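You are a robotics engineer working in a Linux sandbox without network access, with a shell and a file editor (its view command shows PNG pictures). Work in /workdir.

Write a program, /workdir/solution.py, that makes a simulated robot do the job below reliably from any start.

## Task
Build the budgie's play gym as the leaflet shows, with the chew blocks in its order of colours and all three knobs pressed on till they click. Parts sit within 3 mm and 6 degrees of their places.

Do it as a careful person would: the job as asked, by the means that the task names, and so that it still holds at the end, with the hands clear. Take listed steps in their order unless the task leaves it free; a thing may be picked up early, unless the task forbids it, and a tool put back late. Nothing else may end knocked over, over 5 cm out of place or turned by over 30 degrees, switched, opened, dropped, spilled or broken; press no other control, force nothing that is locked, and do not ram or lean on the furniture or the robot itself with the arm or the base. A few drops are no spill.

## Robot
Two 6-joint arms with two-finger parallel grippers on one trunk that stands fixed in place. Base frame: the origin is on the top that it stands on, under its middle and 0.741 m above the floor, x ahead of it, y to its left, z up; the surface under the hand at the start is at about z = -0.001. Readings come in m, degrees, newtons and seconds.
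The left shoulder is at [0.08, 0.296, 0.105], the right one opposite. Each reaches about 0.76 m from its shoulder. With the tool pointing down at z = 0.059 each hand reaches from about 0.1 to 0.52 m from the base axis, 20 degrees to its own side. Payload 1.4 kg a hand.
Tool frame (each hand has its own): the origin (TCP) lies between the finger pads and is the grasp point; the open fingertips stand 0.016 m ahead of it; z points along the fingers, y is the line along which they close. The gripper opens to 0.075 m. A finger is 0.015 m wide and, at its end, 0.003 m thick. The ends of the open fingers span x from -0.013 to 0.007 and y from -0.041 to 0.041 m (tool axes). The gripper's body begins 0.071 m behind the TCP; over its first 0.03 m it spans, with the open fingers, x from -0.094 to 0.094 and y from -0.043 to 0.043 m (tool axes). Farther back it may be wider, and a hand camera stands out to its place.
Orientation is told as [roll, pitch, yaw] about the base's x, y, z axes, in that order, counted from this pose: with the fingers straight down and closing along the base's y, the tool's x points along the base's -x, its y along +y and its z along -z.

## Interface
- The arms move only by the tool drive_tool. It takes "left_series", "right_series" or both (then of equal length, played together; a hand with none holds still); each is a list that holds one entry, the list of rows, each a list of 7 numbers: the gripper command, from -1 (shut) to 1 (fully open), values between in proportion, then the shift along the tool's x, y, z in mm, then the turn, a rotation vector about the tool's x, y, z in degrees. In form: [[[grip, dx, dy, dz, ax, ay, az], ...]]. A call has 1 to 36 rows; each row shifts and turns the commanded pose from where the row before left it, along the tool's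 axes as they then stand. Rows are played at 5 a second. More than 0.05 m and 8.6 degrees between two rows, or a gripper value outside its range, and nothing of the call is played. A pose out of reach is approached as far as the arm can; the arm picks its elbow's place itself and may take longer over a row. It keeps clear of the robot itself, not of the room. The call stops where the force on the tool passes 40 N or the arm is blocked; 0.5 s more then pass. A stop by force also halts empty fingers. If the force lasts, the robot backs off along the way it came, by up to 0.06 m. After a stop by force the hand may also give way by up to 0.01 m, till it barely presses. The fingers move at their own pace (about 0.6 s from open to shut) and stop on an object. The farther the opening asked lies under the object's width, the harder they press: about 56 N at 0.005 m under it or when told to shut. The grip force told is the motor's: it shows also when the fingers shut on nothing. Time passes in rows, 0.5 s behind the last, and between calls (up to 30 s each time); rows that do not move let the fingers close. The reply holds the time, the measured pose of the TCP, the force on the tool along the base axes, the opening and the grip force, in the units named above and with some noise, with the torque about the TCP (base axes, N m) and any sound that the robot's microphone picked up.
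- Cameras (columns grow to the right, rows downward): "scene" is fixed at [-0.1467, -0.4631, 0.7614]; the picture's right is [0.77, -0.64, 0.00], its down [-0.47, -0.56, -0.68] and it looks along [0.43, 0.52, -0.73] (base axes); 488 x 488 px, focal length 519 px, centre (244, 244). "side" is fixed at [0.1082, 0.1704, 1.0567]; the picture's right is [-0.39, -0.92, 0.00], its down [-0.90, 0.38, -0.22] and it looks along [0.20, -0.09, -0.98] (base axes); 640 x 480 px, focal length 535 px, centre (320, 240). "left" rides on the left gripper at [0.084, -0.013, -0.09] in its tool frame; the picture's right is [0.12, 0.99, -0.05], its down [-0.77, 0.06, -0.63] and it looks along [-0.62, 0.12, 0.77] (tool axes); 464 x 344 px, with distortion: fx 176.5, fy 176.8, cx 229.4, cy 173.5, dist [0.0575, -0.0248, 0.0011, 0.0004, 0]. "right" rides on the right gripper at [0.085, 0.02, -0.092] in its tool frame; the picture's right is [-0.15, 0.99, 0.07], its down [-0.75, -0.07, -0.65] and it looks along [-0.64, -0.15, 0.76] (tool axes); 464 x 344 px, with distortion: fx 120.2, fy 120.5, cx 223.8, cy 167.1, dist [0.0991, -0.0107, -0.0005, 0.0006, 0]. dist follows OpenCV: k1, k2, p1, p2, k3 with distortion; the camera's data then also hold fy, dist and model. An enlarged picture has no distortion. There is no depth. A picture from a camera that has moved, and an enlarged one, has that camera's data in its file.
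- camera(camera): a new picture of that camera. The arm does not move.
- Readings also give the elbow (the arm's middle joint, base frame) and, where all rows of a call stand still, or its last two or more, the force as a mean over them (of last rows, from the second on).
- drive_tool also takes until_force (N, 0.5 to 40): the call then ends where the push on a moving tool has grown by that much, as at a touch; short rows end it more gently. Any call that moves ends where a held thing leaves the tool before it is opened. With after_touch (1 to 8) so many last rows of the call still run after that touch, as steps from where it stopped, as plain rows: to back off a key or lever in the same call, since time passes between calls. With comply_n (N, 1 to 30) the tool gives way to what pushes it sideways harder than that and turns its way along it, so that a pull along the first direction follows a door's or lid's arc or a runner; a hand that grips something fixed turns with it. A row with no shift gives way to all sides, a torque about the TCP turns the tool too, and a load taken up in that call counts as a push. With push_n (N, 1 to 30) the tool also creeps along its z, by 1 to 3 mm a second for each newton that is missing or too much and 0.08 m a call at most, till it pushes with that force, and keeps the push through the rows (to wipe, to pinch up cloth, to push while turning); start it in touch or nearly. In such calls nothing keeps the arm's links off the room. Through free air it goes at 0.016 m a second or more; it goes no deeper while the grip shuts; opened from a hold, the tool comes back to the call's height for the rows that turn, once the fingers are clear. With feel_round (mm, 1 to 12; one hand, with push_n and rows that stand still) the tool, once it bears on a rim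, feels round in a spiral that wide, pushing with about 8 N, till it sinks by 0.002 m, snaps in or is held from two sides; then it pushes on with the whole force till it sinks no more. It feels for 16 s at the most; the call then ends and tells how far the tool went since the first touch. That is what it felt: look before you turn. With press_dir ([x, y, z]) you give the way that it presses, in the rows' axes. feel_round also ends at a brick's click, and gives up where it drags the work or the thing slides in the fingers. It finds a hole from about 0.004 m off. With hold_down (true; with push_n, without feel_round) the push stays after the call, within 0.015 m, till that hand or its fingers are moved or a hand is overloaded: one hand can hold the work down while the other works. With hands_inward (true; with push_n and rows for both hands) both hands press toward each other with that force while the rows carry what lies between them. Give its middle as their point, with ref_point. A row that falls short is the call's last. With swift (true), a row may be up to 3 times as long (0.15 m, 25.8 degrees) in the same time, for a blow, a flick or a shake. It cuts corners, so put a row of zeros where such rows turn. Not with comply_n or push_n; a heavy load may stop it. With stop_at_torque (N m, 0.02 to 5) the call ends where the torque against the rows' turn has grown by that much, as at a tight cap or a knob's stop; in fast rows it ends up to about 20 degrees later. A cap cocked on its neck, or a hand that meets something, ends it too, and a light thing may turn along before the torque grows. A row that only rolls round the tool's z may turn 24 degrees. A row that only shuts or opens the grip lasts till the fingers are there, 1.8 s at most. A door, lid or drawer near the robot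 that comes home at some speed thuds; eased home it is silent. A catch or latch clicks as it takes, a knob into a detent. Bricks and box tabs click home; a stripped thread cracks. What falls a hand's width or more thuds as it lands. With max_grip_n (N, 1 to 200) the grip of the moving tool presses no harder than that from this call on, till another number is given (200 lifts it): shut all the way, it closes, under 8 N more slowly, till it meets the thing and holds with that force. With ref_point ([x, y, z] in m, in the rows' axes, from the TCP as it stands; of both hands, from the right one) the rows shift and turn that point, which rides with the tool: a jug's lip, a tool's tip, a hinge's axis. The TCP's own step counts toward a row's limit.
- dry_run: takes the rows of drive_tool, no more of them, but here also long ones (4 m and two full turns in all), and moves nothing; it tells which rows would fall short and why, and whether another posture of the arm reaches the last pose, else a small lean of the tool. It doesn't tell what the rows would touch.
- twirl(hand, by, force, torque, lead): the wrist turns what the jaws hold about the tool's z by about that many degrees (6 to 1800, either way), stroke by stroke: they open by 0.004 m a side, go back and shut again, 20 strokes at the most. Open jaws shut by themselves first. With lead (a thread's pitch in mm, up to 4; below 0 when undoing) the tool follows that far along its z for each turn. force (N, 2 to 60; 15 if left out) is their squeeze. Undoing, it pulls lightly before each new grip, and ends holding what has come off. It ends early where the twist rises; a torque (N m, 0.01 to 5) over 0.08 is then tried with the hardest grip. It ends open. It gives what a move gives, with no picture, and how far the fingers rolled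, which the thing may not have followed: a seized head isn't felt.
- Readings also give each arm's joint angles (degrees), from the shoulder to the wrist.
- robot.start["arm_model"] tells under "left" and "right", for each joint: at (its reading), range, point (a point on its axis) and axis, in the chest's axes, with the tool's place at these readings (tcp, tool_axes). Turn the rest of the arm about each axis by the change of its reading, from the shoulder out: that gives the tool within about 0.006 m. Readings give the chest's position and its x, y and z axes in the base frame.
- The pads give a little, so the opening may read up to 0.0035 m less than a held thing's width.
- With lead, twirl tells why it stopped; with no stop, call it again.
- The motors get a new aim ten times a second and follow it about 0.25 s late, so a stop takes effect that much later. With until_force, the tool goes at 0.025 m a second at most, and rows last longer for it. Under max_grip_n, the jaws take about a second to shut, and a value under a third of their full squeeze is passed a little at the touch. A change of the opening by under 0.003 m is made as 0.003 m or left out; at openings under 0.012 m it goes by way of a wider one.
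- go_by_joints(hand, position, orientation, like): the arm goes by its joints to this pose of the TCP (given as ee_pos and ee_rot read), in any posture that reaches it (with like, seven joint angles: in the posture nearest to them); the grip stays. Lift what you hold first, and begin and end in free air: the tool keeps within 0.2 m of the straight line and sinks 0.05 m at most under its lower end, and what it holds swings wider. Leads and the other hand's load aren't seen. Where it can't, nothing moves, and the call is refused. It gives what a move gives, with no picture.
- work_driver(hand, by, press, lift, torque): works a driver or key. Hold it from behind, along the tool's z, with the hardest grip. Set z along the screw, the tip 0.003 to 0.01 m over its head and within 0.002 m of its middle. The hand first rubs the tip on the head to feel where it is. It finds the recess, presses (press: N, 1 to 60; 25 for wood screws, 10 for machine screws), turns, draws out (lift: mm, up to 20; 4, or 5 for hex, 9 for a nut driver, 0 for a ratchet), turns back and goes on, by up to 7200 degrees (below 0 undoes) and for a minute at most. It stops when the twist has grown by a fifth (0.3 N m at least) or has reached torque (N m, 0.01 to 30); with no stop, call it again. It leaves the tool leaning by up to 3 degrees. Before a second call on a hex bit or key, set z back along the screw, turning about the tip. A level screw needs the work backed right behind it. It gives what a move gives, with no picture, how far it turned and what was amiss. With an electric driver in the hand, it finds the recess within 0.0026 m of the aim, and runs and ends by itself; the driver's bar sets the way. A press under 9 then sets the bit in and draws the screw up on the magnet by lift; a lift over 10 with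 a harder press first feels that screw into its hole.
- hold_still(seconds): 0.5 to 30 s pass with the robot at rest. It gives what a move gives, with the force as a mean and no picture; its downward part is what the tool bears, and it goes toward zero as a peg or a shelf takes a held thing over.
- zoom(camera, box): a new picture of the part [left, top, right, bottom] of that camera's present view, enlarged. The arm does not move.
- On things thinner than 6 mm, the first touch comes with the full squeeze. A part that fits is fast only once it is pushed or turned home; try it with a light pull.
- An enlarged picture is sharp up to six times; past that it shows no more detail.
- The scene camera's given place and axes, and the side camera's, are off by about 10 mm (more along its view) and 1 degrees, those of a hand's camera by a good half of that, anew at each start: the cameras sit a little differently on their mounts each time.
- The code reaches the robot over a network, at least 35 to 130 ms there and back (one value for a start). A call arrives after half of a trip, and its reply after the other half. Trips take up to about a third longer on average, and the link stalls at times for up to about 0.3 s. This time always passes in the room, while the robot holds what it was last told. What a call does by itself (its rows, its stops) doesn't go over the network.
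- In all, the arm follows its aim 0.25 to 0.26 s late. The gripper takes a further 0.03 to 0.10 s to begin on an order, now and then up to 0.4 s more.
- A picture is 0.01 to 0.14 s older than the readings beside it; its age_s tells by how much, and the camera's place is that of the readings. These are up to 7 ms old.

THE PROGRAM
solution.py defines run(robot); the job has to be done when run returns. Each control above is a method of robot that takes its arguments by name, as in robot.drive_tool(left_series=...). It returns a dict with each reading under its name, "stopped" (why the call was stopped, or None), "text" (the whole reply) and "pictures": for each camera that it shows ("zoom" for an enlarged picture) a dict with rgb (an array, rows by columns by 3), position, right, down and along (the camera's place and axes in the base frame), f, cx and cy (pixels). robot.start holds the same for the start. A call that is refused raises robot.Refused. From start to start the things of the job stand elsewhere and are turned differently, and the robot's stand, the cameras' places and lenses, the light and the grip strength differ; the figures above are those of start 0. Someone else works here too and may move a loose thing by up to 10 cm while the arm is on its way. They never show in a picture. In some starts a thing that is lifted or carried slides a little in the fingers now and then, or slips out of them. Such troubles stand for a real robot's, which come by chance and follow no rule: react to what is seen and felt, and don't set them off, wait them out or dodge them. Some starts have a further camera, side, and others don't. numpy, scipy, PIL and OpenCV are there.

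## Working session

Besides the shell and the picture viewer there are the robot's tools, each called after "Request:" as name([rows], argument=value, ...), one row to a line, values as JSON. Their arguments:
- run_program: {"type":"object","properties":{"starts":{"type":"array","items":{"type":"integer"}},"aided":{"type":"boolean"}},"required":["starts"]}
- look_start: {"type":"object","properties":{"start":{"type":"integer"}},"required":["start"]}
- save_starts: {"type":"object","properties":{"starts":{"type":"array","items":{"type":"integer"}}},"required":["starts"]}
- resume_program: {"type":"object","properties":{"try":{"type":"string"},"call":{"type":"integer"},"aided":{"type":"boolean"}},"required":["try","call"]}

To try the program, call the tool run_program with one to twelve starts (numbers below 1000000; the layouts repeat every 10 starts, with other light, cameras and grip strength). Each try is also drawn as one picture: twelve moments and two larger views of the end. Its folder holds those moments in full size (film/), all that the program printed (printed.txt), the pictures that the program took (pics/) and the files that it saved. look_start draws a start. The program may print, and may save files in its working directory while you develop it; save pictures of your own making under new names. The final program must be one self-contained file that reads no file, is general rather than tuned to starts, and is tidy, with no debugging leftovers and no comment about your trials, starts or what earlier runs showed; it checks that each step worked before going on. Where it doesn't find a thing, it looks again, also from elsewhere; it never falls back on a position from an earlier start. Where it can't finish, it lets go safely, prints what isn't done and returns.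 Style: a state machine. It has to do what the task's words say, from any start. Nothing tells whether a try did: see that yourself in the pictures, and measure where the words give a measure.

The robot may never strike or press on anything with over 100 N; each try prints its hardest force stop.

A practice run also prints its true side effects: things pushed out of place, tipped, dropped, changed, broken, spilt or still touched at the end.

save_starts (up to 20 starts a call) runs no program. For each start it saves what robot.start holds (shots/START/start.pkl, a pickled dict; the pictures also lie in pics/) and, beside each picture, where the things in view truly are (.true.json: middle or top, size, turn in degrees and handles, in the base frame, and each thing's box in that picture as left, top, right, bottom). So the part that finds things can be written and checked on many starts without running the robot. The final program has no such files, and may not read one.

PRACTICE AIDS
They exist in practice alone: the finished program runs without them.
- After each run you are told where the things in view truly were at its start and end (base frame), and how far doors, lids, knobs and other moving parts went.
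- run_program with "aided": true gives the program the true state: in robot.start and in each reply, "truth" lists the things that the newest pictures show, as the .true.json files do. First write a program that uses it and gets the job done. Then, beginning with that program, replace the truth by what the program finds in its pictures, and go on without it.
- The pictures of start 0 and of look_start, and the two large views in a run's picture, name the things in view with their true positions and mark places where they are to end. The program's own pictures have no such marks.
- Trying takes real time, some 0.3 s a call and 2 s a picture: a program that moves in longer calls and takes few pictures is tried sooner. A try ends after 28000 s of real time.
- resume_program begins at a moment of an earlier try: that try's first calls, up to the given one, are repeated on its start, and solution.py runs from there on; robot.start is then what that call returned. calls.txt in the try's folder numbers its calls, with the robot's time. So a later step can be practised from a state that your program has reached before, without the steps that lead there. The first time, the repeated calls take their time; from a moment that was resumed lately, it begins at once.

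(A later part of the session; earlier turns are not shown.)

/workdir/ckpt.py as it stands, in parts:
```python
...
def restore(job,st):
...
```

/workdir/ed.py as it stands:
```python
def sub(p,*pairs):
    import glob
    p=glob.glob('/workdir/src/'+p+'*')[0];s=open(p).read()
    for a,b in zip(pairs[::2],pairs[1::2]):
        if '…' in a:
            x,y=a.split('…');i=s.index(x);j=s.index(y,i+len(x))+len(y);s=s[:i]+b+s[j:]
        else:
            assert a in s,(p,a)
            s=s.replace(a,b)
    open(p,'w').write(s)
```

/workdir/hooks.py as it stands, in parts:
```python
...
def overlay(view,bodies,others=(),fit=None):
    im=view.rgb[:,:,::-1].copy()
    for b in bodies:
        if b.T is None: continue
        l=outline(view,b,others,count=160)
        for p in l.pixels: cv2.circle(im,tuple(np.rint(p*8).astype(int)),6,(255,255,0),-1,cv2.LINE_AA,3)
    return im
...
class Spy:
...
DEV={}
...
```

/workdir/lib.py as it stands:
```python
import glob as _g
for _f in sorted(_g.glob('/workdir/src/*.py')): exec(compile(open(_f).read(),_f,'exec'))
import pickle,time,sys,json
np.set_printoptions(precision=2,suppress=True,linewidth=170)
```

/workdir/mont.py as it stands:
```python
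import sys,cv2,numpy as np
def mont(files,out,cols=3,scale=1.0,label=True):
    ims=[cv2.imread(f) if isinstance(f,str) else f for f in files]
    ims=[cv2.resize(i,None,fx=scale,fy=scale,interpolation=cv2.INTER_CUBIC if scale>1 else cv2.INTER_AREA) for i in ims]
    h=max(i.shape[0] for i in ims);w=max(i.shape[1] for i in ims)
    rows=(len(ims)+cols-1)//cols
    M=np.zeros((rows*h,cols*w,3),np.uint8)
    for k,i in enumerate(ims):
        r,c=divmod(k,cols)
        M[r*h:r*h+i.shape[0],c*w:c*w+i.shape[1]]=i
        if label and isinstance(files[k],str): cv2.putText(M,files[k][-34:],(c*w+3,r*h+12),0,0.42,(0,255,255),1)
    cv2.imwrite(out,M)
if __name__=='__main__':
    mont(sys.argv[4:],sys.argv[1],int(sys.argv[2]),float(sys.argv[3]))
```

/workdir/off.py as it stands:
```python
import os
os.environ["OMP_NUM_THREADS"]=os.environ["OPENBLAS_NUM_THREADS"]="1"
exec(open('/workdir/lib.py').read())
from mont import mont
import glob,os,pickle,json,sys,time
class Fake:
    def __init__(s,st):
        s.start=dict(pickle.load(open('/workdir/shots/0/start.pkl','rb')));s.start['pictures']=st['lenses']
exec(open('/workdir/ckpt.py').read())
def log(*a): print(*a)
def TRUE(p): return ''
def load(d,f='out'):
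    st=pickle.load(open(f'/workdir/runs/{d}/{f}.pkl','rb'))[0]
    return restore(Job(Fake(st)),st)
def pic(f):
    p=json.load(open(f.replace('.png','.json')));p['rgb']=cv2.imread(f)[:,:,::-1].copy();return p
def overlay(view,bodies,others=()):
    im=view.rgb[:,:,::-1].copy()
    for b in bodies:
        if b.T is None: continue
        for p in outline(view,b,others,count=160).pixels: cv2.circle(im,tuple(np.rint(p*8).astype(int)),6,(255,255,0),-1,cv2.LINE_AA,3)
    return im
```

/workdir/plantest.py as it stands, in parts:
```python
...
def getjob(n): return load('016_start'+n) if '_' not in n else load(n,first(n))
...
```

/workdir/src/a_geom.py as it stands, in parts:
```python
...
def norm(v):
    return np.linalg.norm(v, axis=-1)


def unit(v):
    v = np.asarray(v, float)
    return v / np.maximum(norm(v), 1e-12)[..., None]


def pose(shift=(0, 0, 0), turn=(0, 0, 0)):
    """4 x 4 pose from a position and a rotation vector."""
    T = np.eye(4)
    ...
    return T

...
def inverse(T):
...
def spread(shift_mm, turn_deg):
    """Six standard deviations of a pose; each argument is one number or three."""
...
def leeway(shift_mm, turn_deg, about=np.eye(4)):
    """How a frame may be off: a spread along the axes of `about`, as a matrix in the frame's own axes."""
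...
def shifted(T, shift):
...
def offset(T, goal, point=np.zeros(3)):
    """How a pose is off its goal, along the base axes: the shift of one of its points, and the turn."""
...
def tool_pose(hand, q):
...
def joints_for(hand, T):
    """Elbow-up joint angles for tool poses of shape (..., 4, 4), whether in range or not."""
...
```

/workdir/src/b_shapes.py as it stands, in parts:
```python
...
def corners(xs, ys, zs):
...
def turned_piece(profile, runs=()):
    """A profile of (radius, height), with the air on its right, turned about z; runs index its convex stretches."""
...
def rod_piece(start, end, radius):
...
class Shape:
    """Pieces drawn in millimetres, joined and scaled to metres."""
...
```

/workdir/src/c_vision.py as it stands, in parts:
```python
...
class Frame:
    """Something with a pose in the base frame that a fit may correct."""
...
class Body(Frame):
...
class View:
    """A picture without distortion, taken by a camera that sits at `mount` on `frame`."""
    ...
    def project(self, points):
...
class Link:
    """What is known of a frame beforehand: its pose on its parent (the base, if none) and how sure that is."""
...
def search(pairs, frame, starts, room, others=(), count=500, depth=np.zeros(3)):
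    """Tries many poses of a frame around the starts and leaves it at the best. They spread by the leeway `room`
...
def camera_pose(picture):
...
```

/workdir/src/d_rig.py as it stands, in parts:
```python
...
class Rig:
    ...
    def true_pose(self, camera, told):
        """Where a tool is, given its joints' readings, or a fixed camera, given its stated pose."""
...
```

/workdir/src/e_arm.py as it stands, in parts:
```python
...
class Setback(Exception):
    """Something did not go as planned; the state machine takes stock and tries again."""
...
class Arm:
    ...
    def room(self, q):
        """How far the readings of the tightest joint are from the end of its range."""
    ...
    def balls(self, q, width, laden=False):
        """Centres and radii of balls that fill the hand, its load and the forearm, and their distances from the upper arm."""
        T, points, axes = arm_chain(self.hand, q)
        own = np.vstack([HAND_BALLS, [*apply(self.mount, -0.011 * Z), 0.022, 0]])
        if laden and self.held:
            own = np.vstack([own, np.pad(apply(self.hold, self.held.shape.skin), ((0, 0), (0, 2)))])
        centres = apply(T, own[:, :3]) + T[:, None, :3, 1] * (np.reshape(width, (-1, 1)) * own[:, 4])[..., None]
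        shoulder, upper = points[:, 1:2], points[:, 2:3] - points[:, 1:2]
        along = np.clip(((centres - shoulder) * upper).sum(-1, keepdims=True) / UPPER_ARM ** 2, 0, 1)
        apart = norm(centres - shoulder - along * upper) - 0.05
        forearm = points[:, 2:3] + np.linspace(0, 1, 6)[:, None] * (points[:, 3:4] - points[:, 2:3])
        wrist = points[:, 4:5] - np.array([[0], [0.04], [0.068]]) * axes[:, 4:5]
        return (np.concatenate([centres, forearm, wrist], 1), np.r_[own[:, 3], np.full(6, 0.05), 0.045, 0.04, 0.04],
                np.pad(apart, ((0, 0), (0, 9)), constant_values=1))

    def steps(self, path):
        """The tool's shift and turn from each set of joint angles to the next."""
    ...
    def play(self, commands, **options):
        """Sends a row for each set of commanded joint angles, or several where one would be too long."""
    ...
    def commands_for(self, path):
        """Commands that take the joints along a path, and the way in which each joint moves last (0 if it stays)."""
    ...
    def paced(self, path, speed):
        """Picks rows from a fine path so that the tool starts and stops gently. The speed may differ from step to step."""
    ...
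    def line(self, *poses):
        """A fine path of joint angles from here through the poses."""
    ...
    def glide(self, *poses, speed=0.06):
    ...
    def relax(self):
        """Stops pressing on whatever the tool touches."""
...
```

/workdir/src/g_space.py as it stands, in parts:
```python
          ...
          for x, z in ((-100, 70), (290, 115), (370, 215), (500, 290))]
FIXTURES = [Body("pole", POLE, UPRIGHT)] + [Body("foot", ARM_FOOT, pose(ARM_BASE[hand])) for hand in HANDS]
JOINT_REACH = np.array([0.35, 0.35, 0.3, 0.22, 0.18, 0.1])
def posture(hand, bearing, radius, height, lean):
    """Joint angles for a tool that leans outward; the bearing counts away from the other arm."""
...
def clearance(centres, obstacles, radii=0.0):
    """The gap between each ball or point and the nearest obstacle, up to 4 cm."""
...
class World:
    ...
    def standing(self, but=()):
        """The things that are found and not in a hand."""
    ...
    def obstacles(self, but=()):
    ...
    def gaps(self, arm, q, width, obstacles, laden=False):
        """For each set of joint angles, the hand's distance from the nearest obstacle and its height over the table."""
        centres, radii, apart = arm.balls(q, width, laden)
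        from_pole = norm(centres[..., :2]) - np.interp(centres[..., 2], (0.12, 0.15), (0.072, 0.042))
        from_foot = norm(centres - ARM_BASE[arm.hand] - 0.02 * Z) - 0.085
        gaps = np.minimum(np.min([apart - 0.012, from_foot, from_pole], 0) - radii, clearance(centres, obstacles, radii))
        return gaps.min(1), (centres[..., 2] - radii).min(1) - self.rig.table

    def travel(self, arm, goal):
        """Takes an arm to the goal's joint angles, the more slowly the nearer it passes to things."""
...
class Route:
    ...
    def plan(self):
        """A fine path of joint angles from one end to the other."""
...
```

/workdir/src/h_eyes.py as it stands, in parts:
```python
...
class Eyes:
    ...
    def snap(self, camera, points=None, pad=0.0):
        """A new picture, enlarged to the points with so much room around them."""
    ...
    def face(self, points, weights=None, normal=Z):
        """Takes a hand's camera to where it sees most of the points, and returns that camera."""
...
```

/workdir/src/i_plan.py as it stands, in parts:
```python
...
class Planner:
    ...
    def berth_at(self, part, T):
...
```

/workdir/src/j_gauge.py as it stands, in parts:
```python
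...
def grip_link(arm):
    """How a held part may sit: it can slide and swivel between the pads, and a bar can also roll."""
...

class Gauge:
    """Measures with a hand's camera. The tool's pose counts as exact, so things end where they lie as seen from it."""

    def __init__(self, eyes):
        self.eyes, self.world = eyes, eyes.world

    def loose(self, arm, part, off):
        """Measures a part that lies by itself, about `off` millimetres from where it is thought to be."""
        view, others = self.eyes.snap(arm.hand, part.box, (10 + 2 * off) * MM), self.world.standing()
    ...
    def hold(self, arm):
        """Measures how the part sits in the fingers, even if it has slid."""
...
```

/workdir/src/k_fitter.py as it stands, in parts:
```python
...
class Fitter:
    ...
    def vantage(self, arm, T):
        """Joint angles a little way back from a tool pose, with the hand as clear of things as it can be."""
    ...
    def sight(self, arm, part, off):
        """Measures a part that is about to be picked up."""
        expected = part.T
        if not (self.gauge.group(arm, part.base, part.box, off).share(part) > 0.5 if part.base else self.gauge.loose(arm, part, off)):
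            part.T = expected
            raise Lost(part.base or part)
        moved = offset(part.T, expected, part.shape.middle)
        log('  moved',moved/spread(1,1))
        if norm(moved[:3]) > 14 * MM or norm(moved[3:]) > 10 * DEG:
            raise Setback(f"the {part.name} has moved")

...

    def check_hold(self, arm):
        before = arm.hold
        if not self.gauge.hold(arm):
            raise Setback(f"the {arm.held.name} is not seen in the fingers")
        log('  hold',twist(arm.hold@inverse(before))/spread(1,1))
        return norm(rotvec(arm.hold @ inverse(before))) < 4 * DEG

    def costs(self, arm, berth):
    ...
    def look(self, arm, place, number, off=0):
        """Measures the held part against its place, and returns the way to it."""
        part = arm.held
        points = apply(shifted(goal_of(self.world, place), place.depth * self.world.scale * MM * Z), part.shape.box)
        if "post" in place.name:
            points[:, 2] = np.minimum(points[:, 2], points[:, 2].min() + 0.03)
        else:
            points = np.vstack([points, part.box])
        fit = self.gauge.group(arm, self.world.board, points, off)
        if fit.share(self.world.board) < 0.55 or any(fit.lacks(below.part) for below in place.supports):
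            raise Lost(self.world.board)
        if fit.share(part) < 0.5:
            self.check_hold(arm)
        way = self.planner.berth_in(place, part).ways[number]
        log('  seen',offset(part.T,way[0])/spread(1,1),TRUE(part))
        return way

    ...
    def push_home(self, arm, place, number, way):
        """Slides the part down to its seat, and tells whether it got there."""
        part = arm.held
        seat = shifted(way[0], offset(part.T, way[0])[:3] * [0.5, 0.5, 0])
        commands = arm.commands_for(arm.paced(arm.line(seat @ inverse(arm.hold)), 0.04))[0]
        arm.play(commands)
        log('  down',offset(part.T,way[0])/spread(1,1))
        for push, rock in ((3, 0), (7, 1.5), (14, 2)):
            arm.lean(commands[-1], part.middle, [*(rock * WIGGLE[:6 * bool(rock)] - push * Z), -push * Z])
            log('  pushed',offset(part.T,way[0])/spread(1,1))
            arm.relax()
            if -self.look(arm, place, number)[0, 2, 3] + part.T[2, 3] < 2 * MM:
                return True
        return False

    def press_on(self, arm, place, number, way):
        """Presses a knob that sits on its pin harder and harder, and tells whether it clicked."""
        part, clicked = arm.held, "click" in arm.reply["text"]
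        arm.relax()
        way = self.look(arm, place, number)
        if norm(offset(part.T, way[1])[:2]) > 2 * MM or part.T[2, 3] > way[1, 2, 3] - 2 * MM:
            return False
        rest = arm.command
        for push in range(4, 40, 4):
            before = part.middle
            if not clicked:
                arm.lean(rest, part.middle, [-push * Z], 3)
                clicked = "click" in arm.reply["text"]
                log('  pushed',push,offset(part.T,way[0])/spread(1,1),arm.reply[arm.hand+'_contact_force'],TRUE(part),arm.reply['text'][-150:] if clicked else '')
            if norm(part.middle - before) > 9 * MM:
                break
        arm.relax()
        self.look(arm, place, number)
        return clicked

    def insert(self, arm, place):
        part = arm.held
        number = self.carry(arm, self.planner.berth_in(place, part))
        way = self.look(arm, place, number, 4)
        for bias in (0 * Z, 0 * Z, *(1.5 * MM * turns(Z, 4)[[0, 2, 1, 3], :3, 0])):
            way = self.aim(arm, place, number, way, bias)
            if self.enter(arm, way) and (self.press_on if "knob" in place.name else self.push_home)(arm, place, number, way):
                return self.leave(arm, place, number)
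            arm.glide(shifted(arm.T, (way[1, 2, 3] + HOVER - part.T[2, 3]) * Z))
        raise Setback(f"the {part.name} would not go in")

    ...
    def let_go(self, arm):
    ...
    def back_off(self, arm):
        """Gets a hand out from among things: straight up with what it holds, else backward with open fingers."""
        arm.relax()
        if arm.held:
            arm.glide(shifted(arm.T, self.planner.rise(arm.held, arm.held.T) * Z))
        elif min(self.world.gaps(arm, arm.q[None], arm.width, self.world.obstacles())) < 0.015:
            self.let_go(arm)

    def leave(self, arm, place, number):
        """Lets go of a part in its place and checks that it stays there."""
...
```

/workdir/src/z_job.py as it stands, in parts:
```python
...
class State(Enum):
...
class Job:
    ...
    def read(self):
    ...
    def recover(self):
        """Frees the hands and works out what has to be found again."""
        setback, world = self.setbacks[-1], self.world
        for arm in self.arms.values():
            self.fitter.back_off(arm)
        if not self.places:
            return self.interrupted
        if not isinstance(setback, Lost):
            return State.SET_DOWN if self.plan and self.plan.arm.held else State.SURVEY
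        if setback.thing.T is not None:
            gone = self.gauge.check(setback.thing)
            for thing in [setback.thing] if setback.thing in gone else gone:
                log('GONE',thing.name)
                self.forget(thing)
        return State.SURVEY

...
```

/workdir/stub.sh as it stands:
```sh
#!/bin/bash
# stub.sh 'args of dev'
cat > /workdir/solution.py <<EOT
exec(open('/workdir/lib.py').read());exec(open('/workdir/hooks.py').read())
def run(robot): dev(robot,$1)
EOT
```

```bash
cd /workdir && cat > diag.py <<'EOF'
__name__='x';exec(open('plantest.py').read())
job=getjob(sys.argv[1]);w=job.world;arm=job.arms[sys.argv[3]]
part=[p for p in w.parts if sys.argv[2] in (p.name,p.colour+p.name)][int(sys.argv[4]) if len(sys.argv)>4 else 0];print(part.middle*1e3)
rows=[]
for gi,g in enumerate(part.kind.grips):
  for k,S in enumerate(part.kind.symmetries):
    T=part.T@S@g.T
    if T[2,2]>0: continue
    q=joints_for(arm.hand,np.array([T@pose(-.03*Z),T,shifted(T,.03*Z)]));room=arm.room(q).min()/DEG
    if room<-3: continue
    c,r,ap=arm.balls(q,g.width+PICK_SLACK)
    comp=dict(apart=ap-.012-r,foot=norm(c-ARM_BASE[arm.hand]-.02*Z)-.085-r,pole=norm(c[...,:2])-np.interp(c[...,2],(.12,.15),(.072,.042))-r,table=c[...,2]-r-w.rig.table+.005)
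    for b in w.obstacles([part]): comp['B'+b.name]=np.minimum(comp.get('B'+b.name,1),clearance(c,[b],r))
    m={k:v.min() for k,v in comp.items()};o=sorted(m,key=m.get)[:4];wi=np.unravel_index(comp[o[0]].argmin(),c.shape[:2])
    rows.append((m[o[0]],'g%d s%d tilt%.0f room%.0f q%s '%(gi,k,np.arccos(-T[2,2]*.9999)/DEG,room,(q[1]/DEG).round())+' '.join('%s%.0f'%(k,m[k]*1e3) for k in o)+' at %s'%(c[wi]*1e3).round()))
for r in sorted(rows)[::-1][:7]: print(r[1])
EOF
python3 diag.py 025_start147 blueblock right; python3 - <<'EOF'
import pickle,cv2,glob
st=pickle.load(open(sorted(glob.glob('runs/025_start147/ck*.pkl'))[0],'rb'))[0]
a=st['lenses']['scene']['rgb'][:,:,::-1];b=st['lenses']['side']['rgb'][:,:,::-1]
import numpy as np
cv2.imwrite('v/a.png',np.hstack([cv2.resize(a[200:488,0:288],(480,480)),cv2.resize(b[240:480,330:570],(480,480))]))
EOF
```

```text
[ 14.5 -82.3   9.8]
g0 s4 tilt32 room-0 q[136.   7. 136.  50.  30. -66.] pole-14 Bpole-4 table9 Bfoot32 at [ 10. -58.  41.]
g8 s2 tilt45 room12 q[ 92. -41. 163.  15. -17. -17.] Bfoot-16 pole-16 foot-14 apart-9 at [  68. -241.   41.]
g1 s4 tilt21 room7 q[129.  -0. 137.  49.  21. -75.] pole-18 Bpole-8 table9 Bfoot37 at [-28. -62. 103.]
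g2 s4 tilt10 room16 q[122.  -5. 137.  50.  10. -84.] pole-27 Bpole-16 table9 Bfoot39 at [-17. -56. 107.]
g7 s2 tilt38 room18 q[ 95. -34. 157.  21. -13. -16.] pole-30 apart-22 foot-17 Bpole-15 at [ 38. -42. 118.]
g10 s0 tilt46 room12 q[ 71.  31. 115.  70. -31.  36.] pole-33 Bpole-22 table-11 Bblock3 at [ 46. -26.  86.]
g3 s4 tilt1 room25 q[113.  -7. 136.  51.  -1. -92.] pole-35 Bpole-24 table9 Bboard40 at [ -6. -51. 108.]
```

View /workdir/v/a.png

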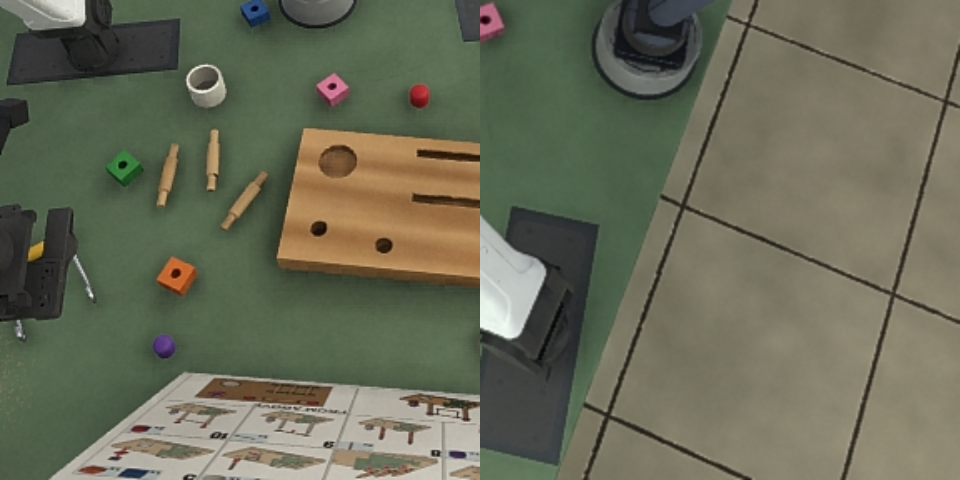

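```bash
cd /workdir && ls runs/025_start147/ck* | tr '\n' ' ' | sed 's/runs.025_start147.//g'; cat > solution.py <<'EOF'
exec(open('/workdir/lib.py').read());exec(open('/workdir/hooks.py').read())
def run(robot):
    st=pickle.load(open('/workdir/runs/016_start137/out.pkl','rb'))[0]
    spy=Spy(robot);spy.start['pictures']=st['lenses']
    DEV['job']=job=restore(Job(spy),st);w=job.world;arm=job.arms['right'];out=[]
    pts=FIXTURES[0].box*[1,1,.2]
    for c in ('scene','side'):
        try: out.append(robot.zoom(camera=c,box=[100,140,260,300] if c=='scene' else [350,200,510,320])['pictures']['zoom'])
        except Exception as e: print(e)
    for k in range(2):
        v=job.eyes.snap(job.eyes.face(corners((.06,),(-.04,.04),(.02,.1)),normal=unit([1,0,.6])),pts,.01)
        cv2.imwrite('pole%d.png'%k,overlay(v,[FIXTURES[0]]));out.append((v.rgb,v.T,v.f,v.centre))
    w.go(arm,posture('right',-60,.2,.2,10))
    res=[]
    q=CHANCE.uniform([50,-40,90,10,-40,-110],[135,40,165,85,40,110],(60000,6))*DEG
    c,r,ap=arm.balls(q,.075);g=clearance(c,[FIXTURES[0]],r).min(1);h=(c[...,2]-r).min(1)
    q=q[(g<.012)&(g>-.03)&(h>0)&(h<.06)][:150]
    for x in q:
        rows=np.insert(arm.steps(np.array([arm.command,x]))/spread(1,1),0,1,1)
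        res.append((x,robot.dry_run(right_series=[rows.tolist()])['text']))
    pickle.dump((out,res),open('out.pkl','wb'))
EOF
```

```text
ck134.pkl ck219.pkl ck252.pkl ck293.pkl ck322.pkl ck365.pkl ck425.pkl ck459.pkl ck467.pkl ck497.pkl ck502.pkl ck506.pkl ck510.pkl ck514.pkl ck518.pkl ck522.pkl ck526.pkl ck530.pkl 
```

Request:
resume_program(try="016_start137", call=112)

```text
start 137: the program ran to its end; ended at 224 s after 158 calls; force stops 0; side effects: none; picture: runs/026_start137/film.png
truly, at the start (base frame, m): play gym board middle [0.344, 0.089, 0.013], turned -103.0 degrees; swing post middle [0.519, 0.313, 0.099], turned -146.0 degrees; swing post middle [0.493, 0.26, 0.099], turned 129.0 degrees; top beam middle [0.203, 0.303, 0.004], turned -84.0 degrees; yellow swing middle [0.388, -0.318, 0.008], turned -64.0 degrees; ladder side middle [0.47, 0.337, 0.052], turned 64.0 degrees; ladder side middle [0.426, 0.359, 0.052], turned 64.0 degrees; ladder rung middle [0.309, -0.102, 0.005], turned -126.0 degrees; ladder rung middle [0.25, -0.14, 0.005], turned -92.0 degrees; ladder rung middle [0.264, -0.192, 0.005], turned -99.0 degrees; chew post middle [0.545, 0.367, 0.062], turned 59.0 degrees; orange chew block middle [0.395, -0.175, 0.007], turned -122.0 degrees; blue chew block middle [0.023, -0.086, 0.007], turned 116.0 degrees; green chew block middle [0.25, -0.244, 0.007], turned 44.0 degrees; pink chew block middle [0.166, 0.01, 0.007], turned 124.0 degrees; treat cup middle [0.146, -0.148, 0.015], turned 8.0 degrees
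truly, at the end (base frame, m): play gym board middle [0.344, 0.089, 0.013], turned -103.0 degrees; swing post middle [0.519, 0.313, 0.099], turned -146.0 degrees; swing post middle [0.493, 0.26, 0.099], turned 129.0 degrees; top beam middle [0.203, 0.303, 0.004], turned -84.0 degrees; yellow swing middle [0.388, -0.318, 0.008], turned -64.0 degrees; ladder side middle [0.47, 0.337, 0.052], turned 64.0 degrees; ladder side middle [0.426, 0.359, 0.052], turned 64.0 degrees; ladder rung middle [0.309, -0.102, 0.005], turned -126.0 degrees; ladder rung middle [0.25, -0.14, 0.005], turned -92.0 degrees; ladder rung middle [0.264, -0.192, 0.005], turned -99.0 degrees; chew post middle [0.545, 0.367, 0.062], turned 59.0 degrees; orange chew block middle [0.395, -0.175, 0.007], turned -122.0 degrees; blue chew block middle [0.023, -0.086, 0.007], turned 116.0 degrees; green chew block middle [0.25, -0.244, 0.007], turned 44.0 degrees; pink chew block middle [0.166, 0.01, 0.007], turned 124.0 degrees; treat cup middle [0.146, -0.148, 0.015], turned 8.0 degrees
```

```bash
cd /workdir && cat > t4.py <<'EOF'
exec(open('off.py').read())
import collections,re
job=load('016_start137');arm=job.arms['right']
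out,res=pickle.load(open('runs/026_start137/out.pkl','rb'))
print(collections.Counter(re.sub(r'[-\d.]+','#',t)[:260] for q,t in res).most_common(4))
ims=[]
for c,p in zip(('scene','side'),out):
    if isinstance(p,dict): ims.append(overlay(View(p,Frame(job.rig.true_pose(c,camera_pose(p)))),[FIXTURES[0]]))
for k,i in enumerate(ims): cv2.imwrite('v/p%d.png'%k,i)
mont(['v/p%d.png'%k for k in range(len(ims))]+['runs/026_start137/pole%d.png'%k for k in range(2)],'v/a.png',2,0.9,False)
EOF
python3 t4.py
```

```text
[('every row is in reach', 67), ("right hand would fall short: row # (row #: the arm would meet the robot's body; short by # m and # degrees; no clear posture reaches the last pose from here; it does with the tool turned by [#, #, #] degrees about the base axes)", 46), ("right hand would fall short: row # (row #: the arm would meet the robot's body; short by # m and # degrees; no clear posture reaches the last pose from here)", 20), ("right hand would fall short: row # (row #: the arm would meet the robot's body; short by # m and # degrees; another posture of the arm reaches the last pose)", 14)]
```

View /workdir/v/a.png

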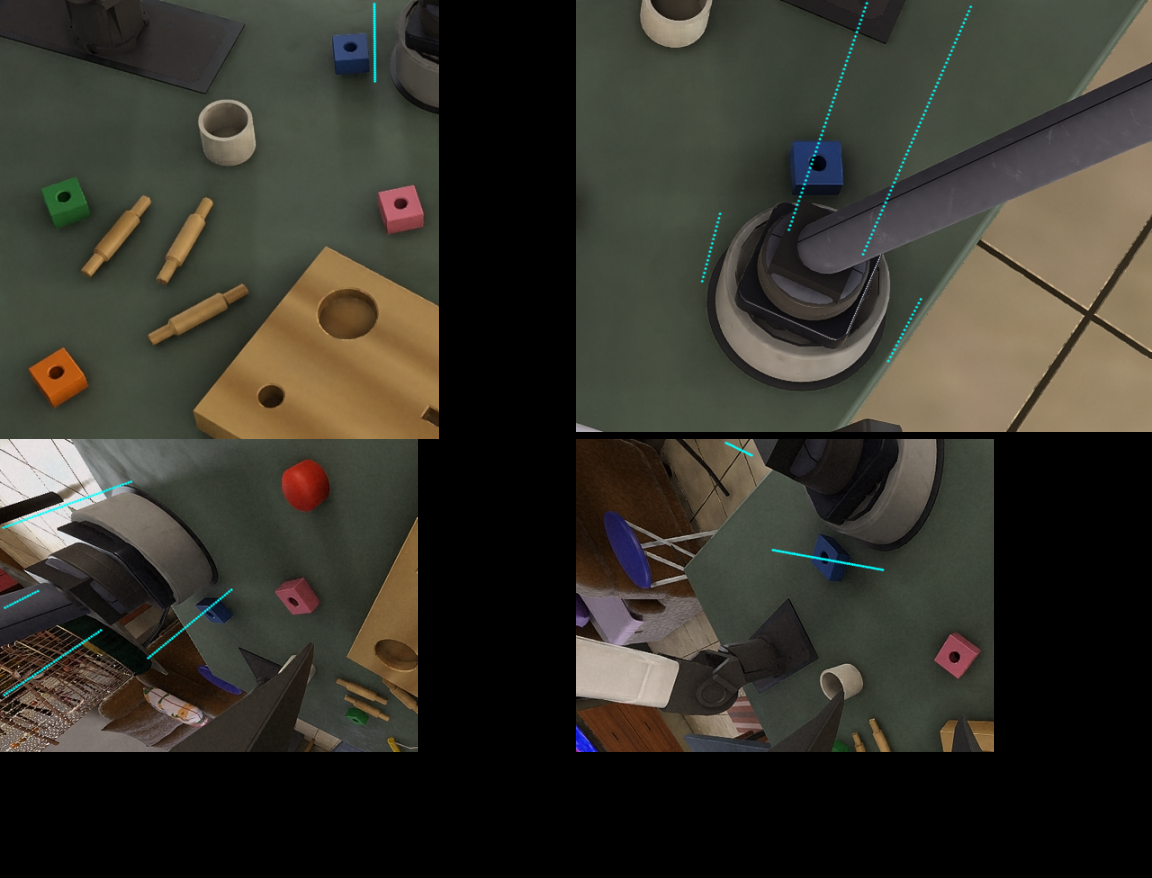

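```bash
cd /workdir && cat > t4.py <<'EOF'
exec(open('off.py').read())
import collections,re
job=load('016_start137');arm=job.arms['right']
out,res=pickle.load(open('runs/026_start137/out.pkl','rb'))
q=np.array([r[0] for r in res]);ok=np.array(['every row' in t for _,t in res]);bad=np.array(['no clear posture' in t for _,t in res])
best=[]
for wd in (.075,0.0):
  c,r,ap=arm.balls(q,wd);rad=norm(c[...,:2]);z=c[...,2]
  for R1 in np.arange(.03,.08,.002):
    for H1 in np.arange(.03,.14,.005):
      for R2 in np.arange(.0,R1,.005):
        cyl=lambda R,H:np.hypot(np.maximum(rad-R,0),np.maximum(z-H,0))+np.minimum(np.maximum(rad-R,z-H),0)
        g=(np.minimum(cyl(R1,H1),cyl(R2,.3))-r).min(1)
        best.append((int(((g<0)&ok).sum()+((g>0)&bad).sum()),wd,round(R1,3),round(H1,3),round(R2,3),round(g[bad].max()*1e3),round(g[ok].min()*1e3)))
for b in sorted(best)[:8]: print(*b)
for n in range(130,140):
    st=pickle.load(open('runs/016_start%d/out.pkl'%n,'rb'))[0];print(n,st['lenses']['scene']['position'],st['lenses'].get('side',{}).get('position'),end='|')
p=out[1];v=View(p,Frame(job.rig.true_pose('side',camera_pose(p))));print();print(v.project(np.array([[0,0,.1],np.array([0,0,.1])*.7+.3*np.array(out[0]['position']),[-.1,0,.4]]))*.9+[576,0])
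EOF
python3 t4.py
```

```text
41 0.0 0.078 0.095 0.005 33 -37
41 0.0 0.078 0.095 0.01 33 -37
41 0.0 0.078 0.095 0.015 33 -37
42 0.0 0.072 0.095 0.01 35 -34
42 0.0 0.076 0.095 0.005 34 -37
42 0.0 0.076 0.095 0.01 34 -37
42 0.0 0.076 0.095 0.015 34 -37
42 0.0 0.078 0.095 0.0 33 -37
130 [ 1.13 -0.06  1.08] None|131 [-0.17  0.34  0.9 ] None|132 [-0.41  0.85  0.8 ] [0.1  0.05 1.05]|133 [1.05 0.8  0.84] None|134 [-0.15 -0.2   0.85] None|135 [-0.11 -0.21  0.86] [0.12 0.33 0.99]|136 [-0.1   0.42  0.73] None|137 [0.78 0.22 0.88] None|138 [-0.34 -0.42  0.62] [0.16 0.25 1.05]|139 [0.07 0.59 0.68] None|
[[ 823.35  246.66]
 [ 394.48    2.46]
 [1122.11   98.02]]
```

```bash
cd /workdir && cat > t4.py <<'EOF'
exec(open('off.py').read())
import collections,re
job=load('016_start137');arm=job.arms['right']
out,res=pickle.load(open('runs/026_start137/out.pkl','rb'))
q=np.array([r[0] for r in res]);ok=np.array(['every row' in t for _,t in res]);bad=np.array(['no clear posture' in t for _,t in res])
c,r,ap=arm.balls(q,.075);own=np.minimum(ap-.012-r,norm(c-ARM_BASE['right']-.02*Z)-.085-r).min(1)
print(ok.sum(),bad.sum(),(bad&(own>0)).sum(),np.sort(own[ok])[:8]*1e3)
rad=norm(c[...,:2])-r;z=c[...,2]
for z0 in np.arange(0,.26,.02):
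    m=(z>z0)&(z<z0+.02);print('z%.0f'%(z0*1e3),np.sort(np.where(m,rad,.3).min(1)[ok])[:3]*1e3,end=' ')
print()
best=[];bad&=own>0
for it in range(6000):
    p=CHANCE.uniform([-.08,.02,.02,.03,-.1,0,0],[-.02,.09,.09,.14,.01,.05,.06]) if it<3000 else min(best)[1]+CHANCE.normal(0,.004,7)
    def box(lo,hi):
        d=np.maximum(lo-c,c-hi);return norm(np.maximum(d,0))+np.minimum(d.max(-1),0)
    g=(np.minimum(box(np.r_[p[0],-p[2],-1],np.r_[p[1],p[2],p[3]]),box(np.r_[p[4],-p[6],-1],np.r_[p[5],p[6],1]))-r).min(1)
    best.append((float(np.maximum(-g[ok],0).sum()+np.maximum(g[bad],0).sum()),tuple(p),int(((g<0)&ok).sum()),int(((g>0)&bad).sum())))
b=min(best);print(b[0],np.array(b[1])*1e3,b[2:])
for i in np.flatnonzero(bad)[:6]: print((q[i]/DEG).round(),tool_pose('right',q[i])[:3,3]*1e3,re.findall('short by.*?degrees',res[i][1]))
EOF
python3 t4.py
```

```text
67 69 54 [-40.47 -26.37 -20.76 -19.67 -19.49 -16.48  -7.35  -6.28]
z0 [69.77 74.13 80.07] z20 [54.28 55.85 60.72] z40 [50.97 53.39 53.81] z60 [33.61 37.54 39.73] z80 [29.52 31.16 35.66] z100 [20.33 26.77 30.08] z120 [ 9.85 17.51 19.06] z140 [ 7.29  9.89 13.13] z160 [ 3.28  5.17 17.26] z180 [-0.85  7.92  8.81] z200 [ 9.02 12.45 16.71] z220 [ 1.92 16.61 18.9 ] z240 [-5.75 11.92 19.89] 
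0.0485562723844456 [-20.02  35.13  34.19  84.5  -94.68  -5.44   8.08] (7, 5)
[121.  14. 113.  40.  13.  38.] [-104.19   -9.4    19.15] ['short by 0.18 m and 11.0 degrees']
[118.  -9. 134.  30.  -4. -11.] [-75.94 -55.61  41.46] ['short by 0.098 m and 23.0 degrees']
[ 112.  -14.  132.   39.  -15. -103.] [-57.23 -17.49  77.68] ['short by 0.107 m and 61.0 degrees']
[111.  23.  96.  45.   6. -40.] [-37.9   87.27  41.72] ['short by 0.174 m and 46.0 degrees']
[ 95. -19. 138.  43.   5. -88.] [ 95.64 -45.91  65.06] ['short by 0.009 m and 6.0 degrees']
[129.  15. 113.  80.  28.  17.] [   3.   -124.32   73.97] ['short by 0.089 m and 31.0 degrees']
```

```bash
cd /workdir && cat > e1.py <<'EOF'
from ed import sub
sub('b','''POLE = Shape(…22)])''','''POLE = Shape([turned_piece([(53, -10), (45, 55), (33, 70), (33, 105), (0, 105)], [(0, 3)]), rod_piece((0, 0, 100), (-250, 0, 850), 18)])''')
sub('g','''        from_pole = norm…radii))
''','''        from_foot = norm(centres - ARM_BASE[arm.hand] - 0.02 * Z) - 0.08
        gaps = np.minimum(np.minimum(apart, from_foot) - radii, clearance(centres, obstacles, radii))
''','Body("pole", POLE, UPRIGHT)','Body("pole", POLE, UPRIGHT, margin=3 * MM)')
sub('e','along * upper) - 0.05','along * upper) - 0.057')
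sub('j','''    def hold(self, arm):…            if best[0] > 0.8:''','''    def hold(self, arm, views=()):
        """Measures how the part sits in the fingers, even if it has slid, in the given views or a new one."""
        part, others, best = arm.held, self.world.standing(), (0.5, None)
        pairs = [(view, part) for view in views or [self.eyes.snap(arm.hand, part.box, 0.02)]]
        for slide, swivel in ((0, 0), (2, 3), (5, 10), (10, 25)):
            if slide:
                search(pairs, part, [arm.T @ arm.hold], leeway((slide, 0, slide), (0, swivel, 0), inverse(arm.hold)), others)
            share = Fit(pairs, [grip_link(arm)], others).share(part)
            best = max(best, (share - slide ** 0.5 / 30, part.T), key=lambda entry: entry[0])
            if best[0] > 0.8:''','''        search([(view, part)], part, [part.T], leeway((off…> FOUND
''','''        expected, best = part.T, (0, part.T)
        for off in (off, off, 1.5 * off):
            search([(view, part)], part, [expected], leeway((off, off, off / 3), (0, 0, off * turn), level), others)
            share = Fit([(view, part)], [Link(part, leeway(2, (0.4, 0.4, 2 * turn), level))], others).share(part)
            best = max(best, (share, part.T), key=lambda entry: entry[0])
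            if share > 0.7:
                break
        part.T = best[1]
        return best[0] > SIGHTED.get(part.name, 0.55)
''','''class Gauge:''','''SIGHTED = {"ladder side": 0.42}  # seen edge-on, it shows less of its outline than other parts


class Gauge:''')
sub('k','''.share(part) > 0.5 if part.base else''','''.share(part) > 0.42 if part.base else''',
'''    def check_hold(self, arm):
        before = arm.hold
        if not self.gauge.hold(arm):''','''    def check_hold(self, arm, views=()):
        """Measures the held part, and tells whether it still sits about as it did."""
        before = arm.hold
        if not self.gauge.hold(arm, views):''','''        if fit.share(part) < 0.5:
            self.check_hold(arm)
''','''        if fit.share(part) < 0.66 and not self.check_hold(arm, [view for view, body in fit.pairs if body is part]):
            raise Setback(f"the {part.name} has turned in the fingers")
''','''        commands = arm.commands_for(arm.paced(arm.line(seat @ inverse(arm.hold)), 0.04))[0]
        arm.play(commands)
        log('  down',offset(part.T,way[0])/spread(1,1))
''','''        path = arm.paced(arm.line(seat @ inverse(arm.hold)), 0.04)
        commands = arm.commands_for(path)[0]
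        for rows in np.array_split(np.arange(len(path)), 1 + int((part.T[2, 3] - seat[2, 3]) / 0.02)):
            arm.play(commands[rows])
            log('  down',offset(part.T,way[0])/spread(1,1))
            if arm.T[2, 3] > tool_pose(arm.hand, path[rows[-1]])[2, 3] + 0.015:
                return False
''','''            arm.glide(shifted(arm.T, (way[1, 2, 3] + HOVER - part.T[2, 3]) * Z))''','''            arm.relax()
            arm.glide(shifted(arm.T, (way[1, 2, 3] + HOVER - part.T[2, 3]) * Z))''',
'''            self.let_go(arm)

    def leave''','''            self.world.travel(arm, self.vantage(arm, arm.T))

    def leave''','''        berth = next((berth for T in spots…{part.name}")
''','''        offers = []
        for T in spots:
            offers.append((self.costs(arm, berth := self.planner.berth_at(part, T)).min(), berth))
            if offers[-1][0] < 6:
                break
        berth = min(offers, key=lambda offer: offer[0])[1]
''','"click" in arm.reply["text"]','"heard" in arm.reply["text"]',",arm.reply['text'][-150:] if clicked else ''","")
sub('z','''            return State.SET_DOWN if self.plan and self.plan.arm.held else State.SURVEY''','''            return State.SET_DOWN if self.plan and self.plan.arm.held and len(self.setbacks) % 2 == 0 else State.SURVEY''')
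EOF
python3 e1.py; ./stub.sh "('025',{140:559,141:557,144:591,148:569})"; python3 plantest.py 025_start147 137
```

```text
== 025_start147 [46, 0, 0] [0.2 1.1] [1.  2.2] block: r 7.4 t10>3.8 t11 (1s) | swing: r 11.2 t15>0.9 t15 way0 VIA l 6.2 t15>5.0 t61 way17 (2s)
== 137 [46, 0, 0] [0.1 1.1] [0.9 1.7] block: r 8.3 t11>4.0 t11 (1s) | swing: r 11.0 t4>1.2 t4 way0 VIA l 5.3 t30>3.7 t64 way2 (3s)
```

Request:
resume_program(try="025_start140", call=559, aided=true)

```text
start 140: the program ran to its end; ended at 1552 s after 712 calls; force stops 0; side effects: none; picture: runs/027_start140/film.png
truly, at the start (base frame, m): play gym board middle [0.304, 0.16, 0.015], turned -174.0 degrees; swing post middle [0.485, 0.461, 0.103], turned -79.0 degrees; swing post middle [0.47, 0.34, 0.103], turned 99.0 degrees; top beam middle [0.214, 0.35, 0.006], turned 170.0 degrees; yellow swing middle [0.394, -0.272, 0.009], turned -78.0 degrees; ladder side middle [0.422, 0.407, 0.054], turned 83.0 degrees; ladder side middle [0.371, 0.413, 0.054], turned 83.0 degrees; ladder rung middle [0.162, 0.004, 0.006], turned -96.0 degrees; ladder rung middle [0.256, -0.044, 0.006], turned -99.0 degrees; ladder rung middle [0.204, -0.138, 0.006], turned -90.0 degrees; chew post middle [0.477, 0.4, 0.065], turned -113.0 degrees; orange chew block middle [0.447, -0.07, 0.009], turned -83.0 degrees; blue chew block middle [0.345, -0.116, 0.009], turned -23.0 degrees; green chew block middle [0.183, -0.315, 0.009], turned 71.0 degrees; pink chew block middle [0.502, -0.142, 0.009], turned -118.0 degrees; treat cup middle [0.398, -0.167, 0.017], turned -155.0 degrees
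truly, at the end (base frame, m): play gym board middle [0.304, 0.16, 0.015], turned -174.0 degrees; swing post middle [0.285, 0.098, 0.107], turned -141.0 degrees; swing post middle [0.427, 0.114, 0.107], turned 67.0 degrees; top beam middle [0.356, 0.106, 0.189], turned -174.0 degrees; yellow swing middle [0.351, 0.105, 0.147], turned -174.0 degrees; ladder side middle [0.352, 0.231, 0.061], turned -174.0 degrees; ladder side middle [0.359, 0.17, 0.061], turned -174.0 degrees; ladder rung middle [0.319, 0.197, 0.097], turned -174.0 degrees; ladder rung middle [0.392, 0.205, 0.048], turned -174.0 degrees; ladder rung middle [0.355, 0.201, 0.072], turned -173.0 degrees; chew post middle [0.208, 0.103, 0.069], turned -161.0 degrees; orange chew block middle [0.208, 0.104, 0.053], turned 6.0 degrees; blue chew block middle [0.208, 0.103, 0.072], turned 5.0 degrees; green chew block middle [0.207, 0.103, 0.09], turned 96.0 degrees; pink chew block middle [0.208, 0.103, 0.109], turned -83.0 degrees; treat cup middle [0.206, 0.193, 0.035], turned -103.0 degrees
PICK: a pose was out of reach
FIT: the beam is not where it was
FIT: the swing is not where it was
SURVEY: no swing is to be found
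SURVEY: no swing is to be found
SURVEY: no swing is to be found
SURVEY: no swing is to be found
SURVEY: no swing is to be found
SURVEY: no swing is to be found
SURVEY: no swing is to be found
SURVEY: no swing is to be found
Not done: swing
```

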